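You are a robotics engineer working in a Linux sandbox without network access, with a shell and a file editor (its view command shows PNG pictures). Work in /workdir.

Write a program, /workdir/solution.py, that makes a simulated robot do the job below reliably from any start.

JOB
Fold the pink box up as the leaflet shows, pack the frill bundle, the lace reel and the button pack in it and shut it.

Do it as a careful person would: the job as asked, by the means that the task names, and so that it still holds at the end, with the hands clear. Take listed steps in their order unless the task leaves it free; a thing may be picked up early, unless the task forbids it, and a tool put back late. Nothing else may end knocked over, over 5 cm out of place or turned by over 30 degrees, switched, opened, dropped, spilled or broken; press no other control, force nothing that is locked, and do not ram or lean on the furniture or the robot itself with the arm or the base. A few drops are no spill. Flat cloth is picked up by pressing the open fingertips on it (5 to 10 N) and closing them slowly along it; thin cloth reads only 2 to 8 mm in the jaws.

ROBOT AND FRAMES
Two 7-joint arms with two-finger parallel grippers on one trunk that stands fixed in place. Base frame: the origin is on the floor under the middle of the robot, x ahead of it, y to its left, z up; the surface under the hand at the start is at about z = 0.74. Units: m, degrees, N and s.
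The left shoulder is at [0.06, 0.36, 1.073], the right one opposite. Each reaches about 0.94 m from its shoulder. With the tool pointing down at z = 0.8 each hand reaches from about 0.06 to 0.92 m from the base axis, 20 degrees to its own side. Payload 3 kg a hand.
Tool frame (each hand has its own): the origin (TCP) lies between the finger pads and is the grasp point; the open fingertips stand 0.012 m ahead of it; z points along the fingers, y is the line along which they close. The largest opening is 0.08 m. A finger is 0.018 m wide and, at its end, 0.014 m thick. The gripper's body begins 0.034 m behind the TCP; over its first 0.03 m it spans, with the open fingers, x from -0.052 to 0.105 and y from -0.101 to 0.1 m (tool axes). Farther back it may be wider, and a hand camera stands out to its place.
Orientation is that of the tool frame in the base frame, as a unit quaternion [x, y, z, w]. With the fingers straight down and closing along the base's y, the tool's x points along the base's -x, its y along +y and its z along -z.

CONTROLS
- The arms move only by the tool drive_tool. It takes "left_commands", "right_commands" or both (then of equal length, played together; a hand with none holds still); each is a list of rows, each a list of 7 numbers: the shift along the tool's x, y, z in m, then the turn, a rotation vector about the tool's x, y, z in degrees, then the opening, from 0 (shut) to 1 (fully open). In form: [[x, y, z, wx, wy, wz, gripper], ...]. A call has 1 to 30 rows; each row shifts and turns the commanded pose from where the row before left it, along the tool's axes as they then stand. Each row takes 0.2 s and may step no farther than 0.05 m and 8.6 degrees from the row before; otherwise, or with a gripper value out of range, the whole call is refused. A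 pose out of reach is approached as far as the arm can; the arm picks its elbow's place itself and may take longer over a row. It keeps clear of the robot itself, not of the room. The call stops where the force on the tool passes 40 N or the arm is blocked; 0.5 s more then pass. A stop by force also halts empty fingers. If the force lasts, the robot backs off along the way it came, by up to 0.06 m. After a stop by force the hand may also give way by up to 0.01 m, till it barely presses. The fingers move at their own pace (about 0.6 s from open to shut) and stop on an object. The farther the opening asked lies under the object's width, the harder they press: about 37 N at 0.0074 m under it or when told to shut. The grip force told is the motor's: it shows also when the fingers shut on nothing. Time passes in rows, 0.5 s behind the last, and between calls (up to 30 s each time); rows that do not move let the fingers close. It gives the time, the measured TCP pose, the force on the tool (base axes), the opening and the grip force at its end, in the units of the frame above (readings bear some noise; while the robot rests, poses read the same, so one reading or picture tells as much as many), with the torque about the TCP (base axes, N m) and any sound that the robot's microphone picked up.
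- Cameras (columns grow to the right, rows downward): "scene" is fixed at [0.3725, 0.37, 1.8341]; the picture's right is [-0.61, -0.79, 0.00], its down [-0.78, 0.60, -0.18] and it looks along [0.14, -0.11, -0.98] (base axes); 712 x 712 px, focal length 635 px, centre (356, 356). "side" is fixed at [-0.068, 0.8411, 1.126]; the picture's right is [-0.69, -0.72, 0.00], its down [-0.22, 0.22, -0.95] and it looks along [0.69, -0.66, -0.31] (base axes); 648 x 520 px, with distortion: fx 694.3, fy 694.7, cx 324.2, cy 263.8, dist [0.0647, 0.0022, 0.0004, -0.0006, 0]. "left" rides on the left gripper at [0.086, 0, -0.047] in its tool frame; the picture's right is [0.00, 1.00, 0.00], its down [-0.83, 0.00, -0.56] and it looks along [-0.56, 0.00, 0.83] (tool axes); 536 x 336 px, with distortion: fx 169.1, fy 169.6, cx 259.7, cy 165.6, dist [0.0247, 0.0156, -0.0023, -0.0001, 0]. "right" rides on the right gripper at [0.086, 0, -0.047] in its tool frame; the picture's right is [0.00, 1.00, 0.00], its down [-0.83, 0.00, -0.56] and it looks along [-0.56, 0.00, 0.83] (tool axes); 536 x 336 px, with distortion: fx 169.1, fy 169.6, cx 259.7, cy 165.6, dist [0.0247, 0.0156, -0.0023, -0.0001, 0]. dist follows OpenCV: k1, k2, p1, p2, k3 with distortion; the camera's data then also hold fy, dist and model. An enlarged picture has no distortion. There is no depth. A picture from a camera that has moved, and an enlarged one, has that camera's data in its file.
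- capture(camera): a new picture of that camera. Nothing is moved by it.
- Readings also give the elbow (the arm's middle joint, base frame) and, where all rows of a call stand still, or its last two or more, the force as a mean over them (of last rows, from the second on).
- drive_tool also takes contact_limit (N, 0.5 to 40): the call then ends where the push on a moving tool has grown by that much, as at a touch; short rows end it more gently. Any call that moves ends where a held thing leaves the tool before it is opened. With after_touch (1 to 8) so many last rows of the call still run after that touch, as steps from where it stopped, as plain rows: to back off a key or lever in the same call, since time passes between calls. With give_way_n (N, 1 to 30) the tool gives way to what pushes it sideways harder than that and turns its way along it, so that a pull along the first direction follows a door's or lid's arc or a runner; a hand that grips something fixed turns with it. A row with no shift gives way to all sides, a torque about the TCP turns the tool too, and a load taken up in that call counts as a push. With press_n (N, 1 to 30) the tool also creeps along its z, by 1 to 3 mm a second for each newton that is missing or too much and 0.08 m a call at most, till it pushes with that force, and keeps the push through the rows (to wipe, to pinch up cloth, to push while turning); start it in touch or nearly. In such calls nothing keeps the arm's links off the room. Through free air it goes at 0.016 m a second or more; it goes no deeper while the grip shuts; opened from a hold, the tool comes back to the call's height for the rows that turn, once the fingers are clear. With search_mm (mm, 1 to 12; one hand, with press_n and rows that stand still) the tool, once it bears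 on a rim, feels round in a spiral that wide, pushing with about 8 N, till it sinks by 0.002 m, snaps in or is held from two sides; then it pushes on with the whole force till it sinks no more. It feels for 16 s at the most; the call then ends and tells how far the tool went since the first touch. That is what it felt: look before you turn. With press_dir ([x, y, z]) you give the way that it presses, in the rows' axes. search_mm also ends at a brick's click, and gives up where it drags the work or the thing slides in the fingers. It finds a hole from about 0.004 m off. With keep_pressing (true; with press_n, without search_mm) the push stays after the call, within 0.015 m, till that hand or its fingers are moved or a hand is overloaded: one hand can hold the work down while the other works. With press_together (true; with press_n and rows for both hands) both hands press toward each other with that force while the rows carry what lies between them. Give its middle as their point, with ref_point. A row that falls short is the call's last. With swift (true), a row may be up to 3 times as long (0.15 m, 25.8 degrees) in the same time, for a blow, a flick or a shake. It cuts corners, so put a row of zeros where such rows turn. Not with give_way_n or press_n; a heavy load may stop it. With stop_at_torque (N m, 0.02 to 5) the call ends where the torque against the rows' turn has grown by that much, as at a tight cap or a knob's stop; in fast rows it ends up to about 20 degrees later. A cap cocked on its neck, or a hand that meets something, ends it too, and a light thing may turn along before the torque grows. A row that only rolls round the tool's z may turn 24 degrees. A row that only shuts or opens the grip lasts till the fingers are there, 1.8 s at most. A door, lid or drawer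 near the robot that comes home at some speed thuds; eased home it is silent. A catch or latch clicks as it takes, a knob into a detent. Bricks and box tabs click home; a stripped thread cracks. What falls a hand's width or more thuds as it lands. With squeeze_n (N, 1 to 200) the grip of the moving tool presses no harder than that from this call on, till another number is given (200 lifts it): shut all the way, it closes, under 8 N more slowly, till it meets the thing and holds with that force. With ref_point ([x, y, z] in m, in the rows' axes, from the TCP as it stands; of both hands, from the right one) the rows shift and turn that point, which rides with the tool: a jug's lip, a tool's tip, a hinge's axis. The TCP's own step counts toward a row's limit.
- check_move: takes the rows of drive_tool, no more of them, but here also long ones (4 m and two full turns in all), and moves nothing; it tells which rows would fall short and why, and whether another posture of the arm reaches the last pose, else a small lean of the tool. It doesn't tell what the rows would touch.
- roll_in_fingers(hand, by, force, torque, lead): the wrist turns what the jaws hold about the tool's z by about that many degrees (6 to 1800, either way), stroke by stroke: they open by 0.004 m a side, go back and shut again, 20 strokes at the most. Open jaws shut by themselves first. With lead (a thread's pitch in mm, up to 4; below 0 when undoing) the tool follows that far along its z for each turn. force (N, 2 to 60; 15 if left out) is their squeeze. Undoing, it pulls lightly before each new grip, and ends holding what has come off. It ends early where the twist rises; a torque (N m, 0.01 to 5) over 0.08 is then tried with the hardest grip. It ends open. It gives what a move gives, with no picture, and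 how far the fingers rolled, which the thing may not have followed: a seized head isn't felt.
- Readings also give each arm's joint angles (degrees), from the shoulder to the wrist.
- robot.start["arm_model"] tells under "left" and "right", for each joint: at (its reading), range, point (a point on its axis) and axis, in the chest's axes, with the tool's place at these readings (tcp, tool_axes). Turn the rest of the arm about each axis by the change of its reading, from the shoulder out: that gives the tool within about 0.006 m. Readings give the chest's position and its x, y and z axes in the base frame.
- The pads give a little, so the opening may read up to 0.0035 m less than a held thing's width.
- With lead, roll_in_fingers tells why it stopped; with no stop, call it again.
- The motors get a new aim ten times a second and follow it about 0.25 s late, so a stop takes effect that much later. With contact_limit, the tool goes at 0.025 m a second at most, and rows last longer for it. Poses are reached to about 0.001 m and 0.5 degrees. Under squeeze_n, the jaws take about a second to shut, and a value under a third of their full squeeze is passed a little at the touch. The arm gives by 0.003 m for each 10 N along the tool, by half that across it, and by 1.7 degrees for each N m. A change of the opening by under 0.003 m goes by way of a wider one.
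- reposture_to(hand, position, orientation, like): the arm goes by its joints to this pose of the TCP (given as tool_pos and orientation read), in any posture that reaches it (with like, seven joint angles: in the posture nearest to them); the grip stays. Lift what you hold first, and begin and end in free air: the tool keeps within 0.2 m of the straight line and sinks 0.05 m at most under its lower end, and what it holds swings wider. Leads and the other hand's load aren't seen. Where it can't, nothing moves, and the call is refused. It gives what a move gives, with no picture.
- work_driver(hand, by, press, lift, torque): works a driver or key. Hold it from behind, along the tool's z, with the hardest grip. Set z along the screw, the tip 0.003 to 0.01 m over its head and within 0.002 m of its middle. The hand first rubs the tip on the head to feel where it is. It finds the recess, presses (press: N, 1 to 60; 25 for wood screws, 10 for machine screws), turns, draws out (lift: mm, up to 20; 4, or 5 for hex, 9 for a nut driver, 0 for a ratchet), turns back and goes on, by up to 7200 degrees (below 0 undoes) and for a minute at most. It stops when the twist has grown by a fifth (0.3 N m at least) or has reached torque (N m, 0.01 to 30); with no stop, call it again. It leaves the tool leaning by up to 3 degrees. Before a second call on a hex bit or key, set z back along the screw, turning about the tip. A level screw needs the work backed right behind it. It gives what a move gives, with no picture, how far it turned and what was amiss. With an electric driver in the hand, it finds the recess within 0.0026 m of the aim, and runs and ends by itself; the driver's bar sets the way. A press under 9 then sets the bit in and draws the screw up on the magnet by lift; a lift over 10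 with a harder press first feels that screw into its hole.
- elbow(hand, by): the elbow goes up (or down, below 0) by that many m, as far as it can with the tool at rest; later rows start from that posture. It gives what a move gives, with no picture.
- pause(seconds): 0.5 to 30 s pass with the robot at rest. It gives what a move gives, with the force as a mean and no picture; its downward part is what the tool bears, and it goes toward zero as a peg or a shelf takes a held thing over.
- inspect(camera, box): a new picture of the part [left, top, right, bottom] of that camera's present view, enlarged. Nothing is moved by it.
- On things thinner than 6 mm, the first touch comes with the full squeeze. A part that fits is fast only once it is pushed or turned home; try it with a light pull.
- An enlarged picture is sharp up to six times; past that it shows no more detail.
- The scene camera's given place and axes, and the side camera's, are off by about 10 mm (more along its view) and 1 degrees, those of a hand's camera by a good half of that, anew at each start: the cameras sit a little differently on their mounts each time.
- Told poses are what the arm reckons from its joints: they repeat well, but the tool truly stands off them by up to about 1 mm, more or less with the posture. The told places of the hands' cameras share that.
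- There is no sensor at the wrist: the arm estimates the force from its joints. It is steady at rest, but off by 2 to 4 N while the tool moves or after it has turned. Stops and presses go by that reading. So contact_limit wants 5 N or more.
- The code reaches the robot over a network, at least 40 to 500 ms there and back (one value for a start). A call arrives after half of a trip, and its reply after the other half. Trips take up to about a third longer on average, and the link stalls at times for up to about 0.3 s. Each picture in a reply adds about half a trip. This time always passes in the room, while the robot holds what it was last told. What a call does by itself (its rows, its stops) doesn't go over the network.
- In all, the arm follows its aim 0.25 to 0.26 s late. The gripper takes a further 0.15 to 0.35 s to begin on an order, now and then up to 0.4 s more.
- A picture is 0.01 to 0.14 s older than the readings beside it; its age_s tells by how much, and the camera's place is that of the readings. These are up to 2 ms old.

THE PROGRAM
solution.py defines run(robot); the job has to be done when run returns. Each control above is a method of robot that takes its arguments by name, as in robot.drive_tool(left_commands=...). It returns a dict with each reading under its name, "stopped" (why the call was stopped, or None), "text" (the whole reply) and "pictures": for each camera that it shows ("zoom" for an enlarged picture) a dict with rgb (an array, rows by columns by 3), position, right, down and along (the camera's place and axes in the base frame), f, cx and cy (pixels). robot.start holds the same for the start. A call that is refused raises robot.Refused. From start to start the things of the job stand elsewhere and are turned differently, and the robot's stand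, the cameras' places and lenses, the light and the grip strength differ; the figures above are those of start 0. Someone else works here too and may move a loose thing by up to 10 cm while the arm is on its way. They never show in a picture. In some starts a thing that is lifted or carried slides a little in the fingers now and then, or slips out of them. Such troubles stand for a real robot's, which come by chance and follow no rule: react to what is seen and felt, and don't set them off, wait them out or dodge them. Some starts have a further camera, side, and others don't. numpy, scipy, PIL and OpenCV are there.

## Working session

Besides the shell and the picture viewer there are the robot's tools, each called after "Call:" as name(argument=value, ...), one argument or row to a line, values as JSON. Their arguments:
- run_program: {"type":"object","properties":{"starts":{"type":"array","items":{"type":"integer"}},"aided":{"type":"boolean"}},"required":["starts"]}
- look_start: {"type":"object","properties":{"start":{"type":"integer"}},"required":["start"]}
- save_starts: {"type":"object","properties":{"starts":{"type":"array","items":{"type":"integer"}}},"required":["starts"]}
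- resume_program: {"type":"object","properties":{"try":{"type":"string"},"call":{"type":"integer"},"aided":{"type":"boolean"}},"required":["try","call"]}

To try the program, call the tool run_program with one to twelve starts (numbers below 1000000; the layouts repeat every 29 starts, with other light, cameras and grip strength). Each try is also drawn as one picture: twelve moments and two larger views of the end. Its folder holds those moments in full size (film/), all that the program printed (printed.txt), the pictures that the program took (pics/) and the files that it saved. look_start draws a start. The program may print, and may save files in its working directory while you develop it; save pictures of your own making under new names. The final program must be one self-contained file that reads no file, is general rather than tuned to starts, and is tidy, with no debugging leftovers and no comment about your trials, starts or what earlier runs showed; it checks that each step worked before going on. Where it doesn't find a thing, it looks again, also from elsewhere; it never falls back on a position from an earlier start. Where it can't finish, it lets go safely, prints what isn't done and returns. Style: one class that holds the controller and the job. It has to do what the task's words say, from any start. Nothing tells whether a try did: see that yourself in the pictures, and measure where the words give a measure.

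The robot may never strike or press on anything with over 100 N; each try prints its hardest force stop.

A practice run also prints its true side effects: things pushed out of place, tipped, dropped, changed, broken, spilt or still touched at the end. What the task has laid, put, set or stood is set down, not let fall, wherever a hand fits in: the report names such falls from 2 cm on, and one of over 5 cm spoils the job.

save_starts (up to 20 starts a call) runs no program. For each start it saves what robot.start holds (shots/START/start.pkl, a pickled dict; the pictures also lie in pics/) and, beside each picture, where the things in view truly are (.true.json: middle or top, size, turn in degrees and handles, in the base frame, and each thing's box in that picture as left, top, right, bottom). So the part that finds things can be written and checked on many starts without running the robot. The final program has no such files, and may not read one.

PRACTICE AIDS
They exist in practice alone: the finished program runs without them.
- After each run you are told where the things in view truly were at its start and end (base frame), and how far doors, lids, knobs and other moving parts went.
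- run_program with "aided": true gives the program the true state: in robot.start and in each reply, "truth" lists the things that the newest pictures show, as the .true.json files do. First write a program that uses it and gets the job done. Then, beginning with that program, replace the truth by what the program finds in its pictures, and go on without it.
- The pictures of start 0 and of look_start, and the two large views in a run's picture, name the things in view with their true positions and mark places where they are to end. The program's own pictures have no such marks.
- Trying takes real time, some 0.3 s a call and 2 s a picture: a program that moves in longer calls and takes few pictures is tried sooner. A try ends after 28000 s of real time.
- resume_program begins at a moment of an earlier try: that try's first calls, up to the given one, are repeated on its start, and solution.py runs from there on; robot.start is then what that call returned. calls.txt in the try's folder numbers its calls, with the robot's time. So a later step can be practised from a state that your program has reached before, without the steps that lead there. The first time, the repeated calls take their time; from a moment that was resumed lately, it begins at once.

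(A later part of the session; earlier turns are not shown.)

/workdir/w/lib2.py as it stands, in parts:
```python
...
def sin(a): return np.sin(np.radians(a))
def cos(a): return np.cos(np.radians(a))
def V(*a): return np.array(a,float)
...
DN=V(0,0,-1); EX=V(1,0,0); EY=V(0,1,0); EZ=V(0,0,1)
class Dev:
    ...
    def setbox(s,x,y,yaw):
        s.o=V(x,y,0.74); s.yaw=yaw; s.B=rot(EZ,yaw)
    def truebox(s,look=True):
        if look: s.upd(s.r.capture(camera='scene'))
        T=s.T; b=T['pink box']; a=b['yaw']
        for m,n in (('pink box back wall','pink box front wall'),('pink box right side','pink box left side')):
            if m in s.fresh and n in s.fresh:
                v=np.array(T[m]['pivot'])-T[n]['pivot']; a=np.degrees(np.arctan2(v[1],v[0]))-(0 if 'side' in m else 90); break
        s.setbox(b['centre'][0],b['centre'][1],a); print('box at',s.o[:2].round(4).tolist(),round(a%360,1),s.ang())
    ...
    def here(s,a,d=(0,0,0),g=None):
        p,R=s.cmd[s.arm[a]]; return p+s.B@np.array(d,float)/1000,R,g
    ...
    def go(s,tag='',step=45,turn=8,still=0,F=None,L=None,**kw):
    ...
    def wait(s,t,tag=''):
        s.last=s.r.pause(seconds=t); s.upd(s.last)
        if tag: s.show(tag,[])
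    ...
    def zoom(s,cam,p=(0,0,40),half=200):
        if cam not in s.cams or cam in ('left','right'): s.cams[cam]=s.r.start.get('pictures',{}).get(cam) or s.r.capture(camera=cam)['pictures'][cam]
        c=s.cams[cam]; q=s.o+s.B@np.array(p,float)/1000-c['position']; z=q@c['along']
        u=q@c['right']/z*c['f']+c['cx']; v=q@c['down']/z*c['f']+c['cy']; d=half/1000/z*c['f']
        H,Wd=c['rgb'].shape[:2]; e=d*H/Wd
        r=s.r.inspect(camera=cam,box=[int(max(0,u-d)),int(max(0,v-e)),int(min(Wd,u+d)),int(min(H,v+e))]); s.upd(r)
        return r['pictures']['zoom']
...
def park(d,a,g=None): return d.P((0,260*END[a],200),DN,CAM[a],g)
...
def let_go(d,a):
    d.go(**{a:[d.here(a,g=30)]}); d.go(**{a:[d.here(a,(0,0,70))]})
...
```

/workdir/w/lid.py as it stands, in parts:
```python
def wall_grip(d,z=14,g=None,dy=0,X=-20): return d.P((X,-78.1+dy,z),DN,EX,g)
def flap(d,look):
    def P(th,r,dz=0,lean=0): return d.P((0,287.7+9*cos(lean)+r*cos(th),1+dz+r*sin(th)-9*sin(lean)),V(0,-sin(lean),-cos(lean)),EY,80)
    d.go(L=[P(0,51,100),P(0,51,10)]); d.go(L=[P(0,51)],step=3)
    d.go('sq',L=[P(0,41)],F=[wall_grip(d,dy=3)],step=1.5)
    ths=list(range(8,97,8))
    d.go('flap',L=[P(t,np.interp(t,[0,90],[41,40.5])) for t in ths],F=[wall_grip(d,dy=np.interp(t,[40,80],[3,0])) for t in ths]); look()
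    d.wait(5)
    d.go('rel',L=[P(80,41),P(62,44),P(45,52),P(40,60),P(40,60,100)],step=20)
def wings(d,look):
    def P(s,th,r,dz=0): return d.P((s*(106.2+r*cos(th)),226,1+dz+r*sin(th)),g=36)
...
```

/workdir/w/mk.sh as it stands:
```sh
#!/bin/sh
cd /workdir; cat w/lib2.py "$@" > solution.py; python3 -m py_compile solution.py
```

```bash
cd /workdir
python3 - <<'E'
s=open('w/lid.py').read()
s=s.replace("np.interp(t,[0,90],[39.5,40]))","np.interp(t,[0,90],[41,40.5]))").replace("P(0,39.5)]","P(0,41)]").replace("dy=5.5","dy=3").replace("[5.5,0]","[3,0]")
open('w/lid.py','w').write(s)
E
cat > w/close.py <<'E'
U=lambda a:V(cos(a),sin(a)); N=lambda a:V(sin(a),-cos(a))
def fold(b,l): return V(81.5,1.33)+53.2*U(b)+153*U(b+l)
def rear(d,c,lean,G,X=20):
    c=c+(14+G/2)*V(cos(lean),-sin(lean))
    return d.P((X,c[0],c[1]),V(0,-sin(lean),-cos(lean)),EX,G)
def on_flap(d,b,l,G,r=20,out=0,dz=0,f=58):
    a=b+l+f
    return rear(d,fold(b,l)+r*U(a)+1.33*N(a)+V(out,dz),np.interp(b+l,[40,105],[25,0]),G)
def hold_front(d):
    d.go(F=[wall_grip(d,120,36),wall_grip(d,70)]); d.go(F=[wall_grip(d,30)],step=20); d.go('hold',F=[d.here('F',g=0)])
def raise_back(d,look):
    d.truebox(); hold_front(d)
    d.go(L=[on_flap(d,0,0,0,20,14,120),on_flap(d,0,0,0,20,14)],step=30); d.go(L=[on_flap(d,0,0,0,20,3)],step=5)
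    d.go('raise',L=[on_flap(d,b,min(b/2,16),0) for b in np.linspace(3,90,20)]); look(); d.wait(6)
    d.go('back',L=[on_flap(d,b,l,0) for b,l in ((80,10),(70,5),(60,0),(50,0),(40,0))])
def close(d,look):
    G=68
    d.go(L=[on_flap(d,38,0,G)],still=4)
    d.go('upright',L=[on_flap(d,b,l,G,10) for b,l in ((50,0),(60,4),(70,8),(80,12),(90,18))],step=15)
    d.go(F=[d.here('F',g=30)]); d.go(F=[d.here('F',(0,0,35)),d.P((-20,-200,130),DN,EX),tuck(d,-150,120)])
    def on_fold(l):
        K=fold(90,l); return rear(d,V(K[0]-9,K[1]+1.5+max(0,9*np.tan(np.radians(32-l)))),0,G)
    d.go('down',L=[on_fold(l) for l in range(24,61,4)],step=12); look()
    def on_lid(s,al,lean):
        c=V(81.5,54.53)+s*U(180-al)+1.33*N(180-al)
        return rear(d,c+14*V(-cos(lean),sin(lean)),lean,G)
    def straddle(al):
        B=V(83.3,42); p=V(81.5,54.53)+1.33*N(180-al); u=U(180-al); q=p-B
        s=-q@u+np.sqrt((q@u)**2-q@q+G*G); v=p+s*u-B
        return on_lid(s,al,np.degrees(np.arctan2(v[1],-v[0])))
    lead=lambda s,lean:rear(d,V(81.5,54.53)+s*U(150)+1.33*N(150),lean,G)
    d.go('slide',L=[lead(148,4)]+[lead(s,np.interp(s,[70,140],[29,6])) for s in range(140,69,-10)]+[straddle(30)],step=10,turn=4); look()
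    d.go(F=[tuck(d,-105,104)],step=20)
    d.go('tuck',F=[tuck(d,y,z) for y,z in ((-88,102),(-80,94),(-72,87),(-64,82))],step=5); look()
    seq=((27,-64,75),(24,-64,68),(21,-65,66),(18,-67,66),(16,-68,66),(13.5,-69,66))
    d.go('enter',L=[straddle(a) for a,_,_ in seq],F=[tuck(d,y,z) for _,y,z in seq]); look()
    d.go(F=[tuck(d,-80,68),tuck(d,-150,120)],step=15)
    d.go('shut',L=[straddle(a) for a in (10,7,4,1,-1.5)]); d.wait(8,'held')
    d.go('off',L=[d.here('L',(0,5,3)),d.here('L',(0,20,100))],step=10); look()
    d.wait(30,'30s')
def tuck(d,y,z,lean=25): return d.P((0,y-9*cos(lean),z-9*sin(lean)),V(0,sin(lean),-cos(lean)),-EY,60)
E
cat > w/e14.py <<'E'
def run(robot):
    d=Dev(robot); d.setbox(0.47,0.083,179.6); d.g['left']=0; d.g['right']=0; X=-20
    d.zoom('scene',(0,50,30),260); show=d.show; d.show=lambda *a,**k:None
    def K(g,z,lean=0,cmd=None):
        c=V(-83,z)+g/2*V(cos(lean),sin(lean))
        return d.P((X,c[0],c[1]),V(0,sin(lean),-cos(lean)),EX,g if cmd is None else cmd)
    d.go(F=[K(12,14,10,0)],turn=4); d.go(F=[K(10,14,-8,0)],turn=4);d.go(F=[K(10,14,0,0)],turn=4)
    let_go(d,'L'); d.go(L=[park(d,'L')])
    d.setbox(0.47,0.18,180); d.go(F=[d.here('F',(0,0,2)),wall_grip(d,16),wall_grip(d)],step=15); d.truebox()
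    d.show=show; flap(d,lambda:0); d.show=lambda *a,**k:None
    d.go(F=[d.here('F',g=30)]); d.go(F=[d.here('F',(0,0,120))]); d.truebox()
    wings(d,lambda:0); d.show=show
    d.go(F=[park(d,'F')],L=[d.P((0,400,200),DN,EX)])
    look=lambda:d.zoom('side',(0,30,100),200)
    raise_back(d,look); close(d,look)
E
w/mk.sh w/lid.py w/close.py w/e14.py
```

```text
(no output)
```

Call:
resume_program(
  try="022_start12",
  call=99,
  aided=true,
)

```text
start 12: the program ran to its end; ended at 430 s after 70 calls; force stops 2, the hardest at 40 N; side effects: none; picture: runs/025_start12/film.png
truly, at the start (base frame, m): pink box middle [0.527, 0.117, 0.741], turned -179.0 degrees; frill bundle middle [0.369, 0.333, 0.75], turned -104.0 degrees; pink box inside top [0.527, 0.115, 0.743], turned -179.0 degrees; lace reel middle [0.513, -0.315, 0.75], turned 19.0 degrees; button pack middle [0.411, -0.267, 0.75], turned -13.0 degrees; pink box lid flap middle [0.533, -0.193, 0.741], turned to 0.0 degrees (shut 90.0, open 0.0); pink box inner wall middle [0.524, 0.284, 0.741], turned to -0.0 degrees (shut 90.0, open 0.0); pink box wall top middle [0.524, 0.255, 0.741], turned to -0.0 degrees (shut 90.0, open 0.0); pink box front wall middle [0.525, 0.225, 0.741], turned to -0.0 degrees (shut 90.0, open 0.0); pink box lid middle [0.531, -0.094, 0.741], turned to 0.0 degrees (shut 90.0, open 0.0); pink box left lid wing middle [0.649, -0.095, 0.741], turned to 0.0 degrees (shut 90.0, open 0.0); pink box right front ear middle [0.397, 0.222, 0.741], turned to -0.0 degrees (shut 90.0, open 0.0); pink box left front ear middle [0.653, 0.227, 0.741], turned to -0.0 degrees (shut 90.0, open 0.0); pink box right lid wing middle [0.414, -0.1, 0.741], turned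 to 0.0 degrees (shut 90.0, open 0.0); pink box back wall middle [0.529, 0.009, 0.741], turned to -0.0 degrees (shut 90.0, open 0.0); pink box left back ear middle [0.657, 0.012, 0.741], turned to 0.0 degrees (shut 90.0, open 0.0)
truly, at the end (base frame, m): pink box middle [0.47, 0.175, 0.742], turned -180.0 degrees; frill bundle middle [0.369, 0.333, 0.75], turned -104.0 degrees; pink box inside top [0.47, 0.173, 0.743], turned -180.0 degrees; lace reel middle [0.513, -0.315, 0.75], turned 19.0 degrees; button pack middle [0.409, -0.276, 0.75], turned -5.0 degrees; pink box wall top middle [0.469, 0.253, 0.795], turned to 79.9 degrees (shut 90.0, open 0.0); pink box front wall middle [0.469, 0.257, 0.768], turned to 89.6 degrees (shut 90.0, open 0.0); pink box inner wall middle [0.469, 0.25, 0.77], turned to 99.2 degrees (shut 90.0, open 0.0); pink box right back ear middle [0.398, 0.093, 0.768], turned to 83.3 degrees (shut 90.0, open 0.0); pink box right front ear middle [0.397, 0.253, 0.768], turned to 89.6 degrees (shut 90.0, open 0.0); pink box left back ear middle [0.543, 0.093, 0.769], turned to 83.3 degrees (shut 90.0, open 0.0); pink box back wall middle [0.47, 0.067, 0.742], turned to -0.0 degrees (shut 90.0, open 0.0); pink box right side middle [0.368, 0.175, 0.768], turned to 90.3 degrees (shut 90.0, open 0.0); pink box left side middle [0.572, 0.175, 0.768], turned to 88.7 degrees (shut 90.0, open 0.0); pink box lid middle [0.47, -0.036, 0.741], turned to 0.0 degrees (shut 90.0, open 0.0); pink box right lid wing middle [0.372, -0.04, 0.762], turned to 86.6 degrees (shut 90.0, open 0.0)
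truly, parts that move: pink box lid flap turns from 90 (shut) to 0 (open) degrees: 0 at the start, 0 to 29.3 on the way, 11.6 at the end; pink box inner wall turns from 90 (shut) to 0 (open) degrees: -0 at the start, -0 to 110.7 on the way, 99.2 at the end; pink box wall top turns from 90 (shut) to 0 (open) degrees: -0 at the start, -0 to 98.1 on the way, 79.9 at the end; pink box front wall turns from 90 (shut) to 0 (open) degrees: -0 at the start, -0 to 90.5 on the way, 89.6 at the end; pink box lid turns from 90 (shut) to 0 (open) degrees: 0 at the start, -0.2 to 1.4 on the way, 0 at the end; pink box left lid wing turns from 90 (shut) to 0 (open) degrees: 0 at the start, 0 to 149 on the way, 88.4 at the end; pink box right front ear turns from 90 (shut) to 0 (open) degrees: -0 at the start, -0 to 90 on the way, 89.6 at the end; pink box left front ear turns from 90 (shut) to 0 (open) degrees: -0 at the start, -0 to 91.1 on the way, 89.6 at the end
1 |0,0,2 y0 t0
sq: l(-20,-78,13) e(0,-3,-1) F(0,-13,4) g9.1 r(-3,343,1) e(-3,5,0) F(-2,20,3) g79.6 Rs=90 Ls=89 Rfe=90 Lfe=90 Rbe=83 Lbe=83 fw=90 wt=80 iw=100 Lw=1 |-1,1,1 y0 t0 
flap: l(-20,-82,13) F(0,-5,0) g9.1 r(-2,333,29) F(-3,8,2) g79.6 Rs=90 Ls=89 Rfe=90 Lfe=90 Rbe=83 Lbe=83 fw=90 wt=80 iw=100 lid=1 flap=29 Lw=1 |0,-3,2 y0 t0 stopped in row 7 (right hand): the force on the tool passed its limit at 40
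rel: r(0,342,140) F(-2,5,0) g79.6 Rs=90 Ls=89 Rfe=90 Lfe=90 Rbe=83 Lbe=83 fw=90 wt=80 iw=100 flap=16 |0,-1,2 y0 t0 
box at [0.469, 0.178] 180.0 Rs=90 Ls=89 Rfe=90 Lfe=90 Rbe=83 Lbe=83 fw=90 wt=80 iw=99 flap=16 Lw=1 |0,0,1 y0 t0
box at [0.469, 0.178] 180.0 Rs=90 Ls=89 Lfe=90 Rbe=83 Lbe=83 fw=90 wt=80 iw=99 flap=16 Rw=43 Lw=43 |0,0,1 y0 t0
box at [0.469, 0.177] 179.7 Rs=90 Ls=89 Rfe=90 Lfe=90 fw=90 wt=80 iw=99 flap=16 Rw=87 Lw=88 |0,0,2 y0 t0
hold: l(-20,-76,30) e(0,2,-0) F(0,0,-0) g9.1 Rs=90 Ls=89 Rfe=90 Lfe=90 Rbe=83 Lbe=83 fw=90 wt=80 iw=100 flap=16 |-0,3,2 y0 t0 
: r(20,325,14) F(1,1,4) g10.1 Rs=90 Ls=89 Rfe=90 Lfe=90 Lbe=83 fw=90 wt=80 iw=100 flap=8 Rw=87 Lw=88 |-1,3,2 y0 t0 stopped in row 8 (right hand): the force on the tool passed its limit at 40
   !! right hand out of reach, approached as far as the arm can: row 19 (row 19: the arm would meet the other arm; short by 0.008 m and 1.0 degrees)
raise: r(20,60,216) F(0,2,0) g0.0 Rs=90 Ls=89 Rfe=90 Lfe=90 Rbe=83 Lbe=83 fw=90 wt=80 iw=100 Rw=87 |-1,2,2 y0 t0 
back: r(19,251,149) F(-1,1,-1) g0.0 Rs=90 Ls=89 Rfe=90 Lfe=90 Lbe=83 fw=90 wt=80 iw=100 flap=12 Rw=87 |-0,2,2 y0 t0 
upright: r(20,73,204) F(0,2,-1) g68.1 Rs=90 Ls=89 Rfe=90 Lfe=90 Rbe=83 Lbe=83 fw=90 wt=80 iw=100 Rw=87 |-0,2,2 y0 t0 
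down: r(20,-12,132) F(0,3,2) g68.1 Rs=90 Ls=89 Rfe=90 Lfe=90 Rbe=83 Lbe=83 fw=90 wt=80 iw=99 |-1,2,2 y0 t0 
slide: r(19,58,64) F(-1,4,1) g68.1 Rs=90 Ls=89 Rfe=90 Lfe=90 Rbe=83 Lbe=83 fw=90 wt=80 iw=99 |-1,2,2 y0 t0 
tuck: l(0,-73,78) F(1,2,0) g60.3 Rs=90 Ls=89 Rfe=90 Lfe=90 Rbe=83 Lbe=83 fw=90 wt=80 iw=99 |-1,2,2 y0 t0 
enter: l(0,-78,62) F(0,2,-1) g60.3 r(19,54,56) F(-1,1,2) g68.1 Rs=90 Ls=89 Rfe=90 Lfe=90 Rbe=83 Lbe=83 fw=90 wt=80 iw=99 |-1,2,2 y0 t0 
shut: r(19,51,48) F(-1,3,1) g68.1 Rs=90 Ls=89 Rfe=90 Lfe=90 Rbe=83 Lbe=83 fw=90 wt=80 iw=99 |-1,2,2 y0 t0 
held: Rs=90 Ls=89 Rfe=90 Lfe=90 Rbe=83 Lbe=83 fw=90 wt=80 iw=99 |-1,2,2 y0 t0 
off: r(20,70,148) F(-2,1,0) g68.1 Rs=90 Ls=89 Rfe=90 Lfe=90 Rbe=83 Lbe=83 fw=90 wt=80 iw=99 |-1,2,2 y0 t0 
30s: Rs=90 Ls=89 Rfe=90 Lfe=90 Rbe=83 Lbe=83 fw=90 wt=80 iw=99 |-1,2,2 y0 t0
```

```bash
cd /workdir; ls; ls w runs
```

```text
__pycache__
pics
runs
shots
solution.py
start0
w
runs:
003_start12
004_start12
005_start12
006_start12
007_start12
008_start12
009_start12
010_start12
011_start12
012_start12
013_start12
014_start12
015_start12
016_start12
017_start12
018_start12
019_start12
020_start12
021_start12
022_start12
023_start12
024_start12
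025_start12

w:
blank.png
close.py
e1.py
e10.py
e11.py
e12.py
e13.py
e14.py
e2.py
e3.py
e4.py
e5.py
e6.py
e7.py
e8.py
e9.py
front.py
geo.py
leaf.png
lib.py
lib2.py
lid.py
m0.png
m1.png
m2.png
mk.sh
mont.py
rect.npy
rect.png
rect.py
top.py
v.png
v.py
```

```bash
cd /workdir; cat w/lib2.py; cat w/front.py
```

```text
import numpy as np, pickle
from scipy.spatial.transform import Rotation as Rot
np.set_printoptions(precision=1, suppress=True, linewidth=200)
def sin(a): return np.sin(np.radians(a))
def cos(a): return np.cos(np.radians(a))
def V(*a): return np.array(a,float)
def rot(axis,a): return Rot.from_rotvec(np.array(axis,float)*a,degrees=True).as_matrix()
SH={'right side':'Rs','left side':'Ls','right front ear':'Rfe','left front ear':'Lfe','right back ear':'Rbe','left back ear':'Lbe','front wall':'fw','wall top':'wt','inner wall':'iw','back wall':'bw','lid':'lid','lid flap':'flap','right lid wing':'Rw','left lid wing':'Lw'}
DN=V(0,0,-1); EX=V(1,0,0); EY=V(0,1,0); EZ=V(0,0,1)
class Dev:
    def __init__(s, robot):
        s.r=robot; s.last=robot.start; s.n=0; s.cmd={}; s.g={}; s.T={}; s.fresh=set(); s.cams={}
        if 'left_tool_pos' not in s.last: s.last=robot.pause(seconds=0.5)
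        for h in ('left','right'):
            s.sync(h); s.g[h]=s.last[h+'_finger_gap']*1000
            if s.last[h+'_finger_force']>10: s.g[h]=0
        s.upd(s.last); s.arm={'F':'left','L':'right'}
    def upd(s,r):
        t=r.get('truth'); s.fresh=set()
        for th in (t['things'] if isinstance(t,dict) else t or []):
            s.T[th['name']]=th; s.fresh.add(th['name'])
    def setbox(s,x,y,yaw):
        s.o=V(x,y,0.74); s.yaw=yaw; s.B=rot(EZ,yaw)
    def truebox(s,look=True):
        if look: s.upd(s.r.capture(camera='scene'))
        T=s.T; b=T['pink box']; a=b['yaw']
        for m,n in (('pink box back wall','pink box front wall'),('pink box right side','pink box left side')):
            if m in s.fresh and n in s.fresh:
                v=np.array(T[m]['pivot'])-T[n]['pivot']; a=np.degrees(np.arctan2(v[1],v[0]))-(0 if 'side' in m else 90); break
        s.setbox(b['centre'][0],b['centre'][1],a); print('box at',s.o[:2].round(4).tolist(),round(a%360,1),s.ang())
    def now(s,k): return s.T['pink box '+{v:k for k,v in SH.items()}[k]]['now']
    def sync(s,h):
        s.cmd[h]=(np.array(s.last[h+'_tool_pos']),Rot.from_quat(s.last[h+'_orientation']).as_matrix())
    def P(s,tip,z=DN,x=EX,g=None):
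        z=s.B@z; z=z/np.linalg.norm(z); x=s.B@x; x=x-z*(x@z); x/=np.linalg.norm(x)
        return s.o+(s.B@np.array(tip,float)-12*z)/1000, np.column_stack([x,np.cross(z,x),z]), g
    def tip(s,h):
        h=s.arm.get(h,h); p=np.array(s.last[h+'_tool_pos']);R=Rot.from_quat(s.last[h+'_orientation']).as_matrix()
        return s.B.T@((p-s.o)*1000+12*R[:,2])
    def here(s,a,d=(0,0,0),g=None):
        p,R=s.cmd[s.arm[a]]; return p+s.B@np.array(d,float)/1000,R,g
    def gap(s,a): return s.last[s.arm[a]+'_finger_gap']*1000
    def rows(s,h,wps,step,turn):
        p,R=s.cmd[h]; g=s.g[h]; out=[]
        for q,Q,g2 in wps:
            g=g if g2 is None else g2
            rv=Rot.from_matrix(R.T@Q).as_rotvec(degrees=True)
            n=max(1,int(np.ceil(max(np.linalg.norm(q-p)*1000/step,np.linalg.norm(rv)/turn)-1e-6)))
            out+=[(p+(q-p)*i/n,R@Rot.from_rotvec(rv*i/n,degrees=True).as_matrix(),g) for i in range(1,n+1)]
            p,R=q,Q
        return out
    def go(s,tag='',step=45,turn=8,still=0,F=None,L=None,**kw):
        P={s.arm[a]:s.rows(s.arm[a],w,step,turn) for a,w in (('F',F),('L',L)) if w}
        n=max(len(v) for v in P.values())+still; bad=False
        for v in P.values(): v+= [v[-1]]*(n-len(v))
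        for i in range(0,n,30):
            a={}
            for h,v in P.items():
                p,R=s.cmd[h]; rows=[]
                for q,Q,g in v[i:i+30]:
                    rows.append([float(x) for x in (*(R.T@(q-p)),*Rot.from_matrix(R.T@Q).as_rotvec(degrees=True),min(1,max(0,g/80)))]); p,R=q,Q
                s.cmd[h]=(p,R); s.g[h]=g; a[h+'_commands']=rows
            s.last=s.r.drive_tool(**a,**kw); s.upd(s.last); s.n+=1
            ex=[l for l in s.last['text'].split('\n') if not l.startswith(('t:','left_','right_','chest','left joints','right joints','stop'))]
            if ex: print('   !!',' / '.join(ex)[:300])
            bad=any('short' in l for l in ex) or bool(s.last['stopped'])
            if bad or 'press_n' in kw:
                for h in (('left','right') if s.last['stopped'] else P): s.sync(h)
                if bad: break
        if tag or bad: s.show(tag,list(P))
        return not bad
    def wait(s,t,tag=''):
        s.last=s.r.pause(seconds=t); s.upd(s.last)
        if tag: s.show(tag,[])
    def ang(s):
        o=' '.join(f"{v}={s.T['pink box '+k]['now']:.0f}" for k,v in SH.items() if 'pink box '+k in s.fresh and abs(s.T['pink box '+k]['now'])>0.9)
        if 'pink box' in s.fresh:
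            b=s.T['pink box']; d=s.B.T@(np.array(b['centre'])-s.o)*1000
            o+=f" |{d[0]:.0f},{d[1]:.0f},{d[2]:.0f} y{(b['yaw']-s.yaw+180)%360-180:.0f} t{b['tilt']:.0f}"
        return o
    def show(s,tag,hs=('left','right')):
        r=s.last; o=f"{tag}:"; f=lambda v:','.join('%.0f'%x for x in v).replace('-0,','0,')
        for h in hs:
            e=s.B.T@(np.array(r[h+'_tool_pos'])-s.cmd[h][0])*1000
            o+=f" {h[0]}({f(s.tip(h))})"+(f" e({f(e)})" if np.abs(e).max()>1.6 else '')+f" F({f(s.B.T@np.array(r[h+'_contact_force']))}) g{r[h+'_finger_gap']*1000:.1f}"
        print(o,s.ang(),(r['stopped'] or '')[:75])
    def zoom(s,cam,p=(0,0,40),half=200):
        if cam not in s.cams or cam in ('left','right'): s.cams[cam]=s.r.start.get('pictures',{}).get(cam) or s.r.capture(camera=cam)['pictures'][cam]
        c=s.cams[cam]; q=s.o+s.B@np.array(p,float)/1000-c['position']; z=q@c['along']
        u=q@c['right']/z*c['f']+c['cx']; v=q@c['down']/z*c['f']+c['cy']; d=half/1000/z*c['f']
        H,Wd=c['rgb'].shape[:2]; e=d*H/Wd
        r=s.r.inspect(camera=cam,box=[int(max(0,u-d)),int(max(0,v-e)),int(min(Wd,u+d)),int(min(H,v+e))]); s.upd(r)
        return r['pictures']['zoom']
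CAM={'F':-EY,'L':EY}; END={'F':-1,'L':1}; OTHER={'F':'L','L':'F'}
def corner(th,lean,L,lap):
    """finger's leading corner (out, up) from the hinge for a panel at th, finger leaning out by lean"""
    u=V(cos(th),sin(th)); n=V(sin(th),-cos(th))
    if th+lean<90: return L*u+1.33*n-lap*V(sin(lean),cos(lean))
    return (L-lap)*u+1.33*n
def squeeze(d,top=80,r0=46):
    def P(s,th,r,dz=0): return d.P((s*(110.5+r*cos(th)),25*s,1+dz+r*sin(th)),g=80)
    def both(seq,tag='',**kw): return d.go(tag,F=[P(-1,*q) for q in seq],L=[P(1,*q) for q in seq],**kw)
    d.go(F=[d.P((-165,-25,150))],L=[d.P((200,100,200))])
    both([(0,58,60),(0,58,10)]); both([(0,58)],step=3); both([(0,r0)],step=1.5)
    both([(a,r0-max(0,a-64)/5) for a in range(8,top+1,8)],'arc'); d.wait(4)
    both([(top-15,48),(top-30,54),(top-45,62),(top-45,75,80)],'rel',step=20)
def side_grip(d,a,s,th=90,r=37,y=None,g=None,dz=0,lean=0):
    u=V(s*cos(th),0,sin(th)); y=50*END[a] if y is None else y; z=-u*cos(lean)-END[a]*EY*sin(lean)
    return d.P(V(s*101.5,y,1.33+dz)+r*u,z,CAM[a],g)
def park(d,a,g=None): return d.P((0,260*END[a],200),DN,CAM[a],g)
def grip(d,a,s,th=90,r=37,y=None,lean=0):
    d.go(**{a:[side_grip(d,a,s,90,110,y,44,lean=lean),side_grip(d,a,s,th,70,y,lean=lean)]})
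    d.go(**{a:[side_grip(d,a,s,th,r,y,lean=lean)]},step=15)
    d.go(**{a:[d.here(a,g=0)]})
    if d.gap(a)<1: d.show('MISSED'); raise SystemExit
def let_go(d,a):
    d.go(**{a:[d.here(a,g=30)]}); d.go(**{a:[d.here(a,(0,0,70))]})
def turn_side(d,a,s,t0,t1,r,y=None,tag=''):
    d.go(tag,**{a:[side_grip(d,a,s,t,r,y) for t in np.linspace(t0,t1,int(abs(t1-t0)/7)+2)]})
def fold_ear(d,a,s,top=145,hold=4,sig=85):
    e=END[a]; lean=8
    def P(ph,dz=0,r=40):
        u=V(-s*sin(ph),e*cos(ph)); n=V(s*cos(ph),e*sin(ph))
        c=V(s*(101.5+38*cos(sig)),e*78.3)+r*u+(1.33+14*abs(n[0])+9*abs(n[1]))*n
        return d.P((c[0],c[1],35+dz),DN-e*EY*sin(lean),CAM[a],0)
    d.go(**{a:[P(-12,70),P(-12)]},step=30)
    d.go('swept',**{a:[P(p) for p in np.linspace(0,top,11)]},step=12); d.wait(hold)
    d.go('ear',**{a:[P(p) for p in np.linspace(top-15,65,5)]+[P(65,70)]},step=20)
def sides(d):
    squeeze(d)
    d.go(F=[park(d,'F')]); d.truebox()
    grip(d,'L',1,54,31,0)
    turn_side(d,'L',1,54,90,35,0)
    d.go(L=[d.here('L',g=8)]); d.go(L=[side_grip(d,'L',1,85,39,0)]); d.go('regrip',L=[d.here('L',g=0)])
    turn_side(d,'L',1,85,132,39,0,'over'); d.wait(10); turn_side(d,'L',1,132,85,39,0)
    d.setbox(0.47,0.08,180)
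    d.go('carry',L=[d.here('L',(0,0,3)),side_grip(d,'L',1,85,39,0,dz=3),side_grip(d,'L',1,85,39,0)],step=15,turn=3)
    d.truebox()
    grip(d,'F',-1,54,39,0)
    let_go(d,'L'); d.go(L=[park(d,'L')])
    turn_side(d,'F',-1,54,132,39,0,'over'); d.wait(10); turn_side(d,'F',-1,132,80,39,0)
    let_go(d,'F')
def ears(d):
    for s in (-1,1):
        for a in 'LF':
            h=OTHER[a]
            d.go(**{a:[d.P((s*100,160*END[a],130),DN,CAM[a])]}); d.truebox()
            grip(d,h,s,85,36,lean=15)
            fold_ear(d,a,s)
            let_go(d,h)
    d.go(F=[park(d,'F')],L=[park(d,'L')]); d.truebox()
def pitched(d,pose,p,pivot):
    Q=d.B@rot(EX,p)@d.B.T; c=d.o+d.B@np.array(pivot,float)/1000
    return c+Q@(pose[0]-c),Q@pose[1],pose[2]
def front(d,look=lambda:0):
    d.truebox()
    d.go(L=[side_grip(d,'L',1,90,110,45,44,lean=12),side_grip(d,'L',1,82,70,45,lean=12)])
    d.go(L=[side_grip(d,'L',1,82,36,45,lean=12)],step=15); d.go(L=[d.here('L',g=0)])
    hold=side_grip(d,'L',1,90,36,45,lean=12); piv=(0,81.5,0); X=-20; G=36
    def A(c,lean,g=G):
        c=c-(14+g/2)*V(cos(lean),sin(lean))
        return d.P((X,c[0],c[1]),V(0,sin(lean),-cos(lean)),EX,g)
    def lift(th,out=0,dz=0):
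        lean=np.interp(th,[0,60,100],[30,25,15]); c=corner(th,lean,109.7,15)
        return A(V(-81.5-c[0]-out,1.33+c[1]+dz),lean)
    d.go(L=[hold]); d.go('pitch',L=[pitched(d,hold,-14,piv)],turn=3)
    d.go(F=[pitched(d,lift(0,20,80),-14,piv),pitched(d,lift(0,20),-14,piv)],step=30)
    d.go('under',F=[pitched(d,lift(0),-14,piv)],step=8); look()
    ks=np.linspace(0,1,9)[1:]
    d.go('level',L=[pitched(d,hold,-14*(1-k),piv) for k in ks],F=[pitched(d,lift(42*k),-14*(1-k),piv) for k in ks])
    d.go('up',F=[lift(t) for t in np.linspace(42,96,10)]); look()
    def roll(psi,r):
        u=lambda a:V(-cos(a),sin(a))
        c=V(-81.5,54.33)+6.8*u(90+(psi-90)/2)+r*u(psi)+1.33*V(-sin(psi),-cos(psi))
        return A(c,np.interp(psi,[100,170],[15,0]))
    d.go('roll',F=[roll(p,r) for p,r in zip(np.linspace(105,175,8),np.linspace(35,27,8))],step=8); look()
    J=lambda g,z:d.P((X,-84+g/2,z),DN,EX,g)
    d.go('over',F=[d.P((X,-72,57),DN,EX,G),d.P((X,-72,46),DN,EX,G)],step=4)
    d.go('down',F=[J(G,40),J(G,25)],step=4)
    def K(g,z,lean=0,cmd=None):
        c=V(-83,z)+g/2*V(cos(lean),sin(lean))
        return d.P((X,c[0],c[1]),V(0,sin(lean),-cos(lean)),EX,g if cmd is None else cmd)
    d.go('low',F=[K(g,z) for g,z in ((32,22),(28,18),(24,14))],still=3)
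    d.go('shut',F=[K(14,14,0,0)],still=4)
    d.go('rock',F=[K(12,14,10,0)],turn=4); d.go('rock',F=[K(10,14,-8,0),K(10,14,0,0)],turn=4)
```

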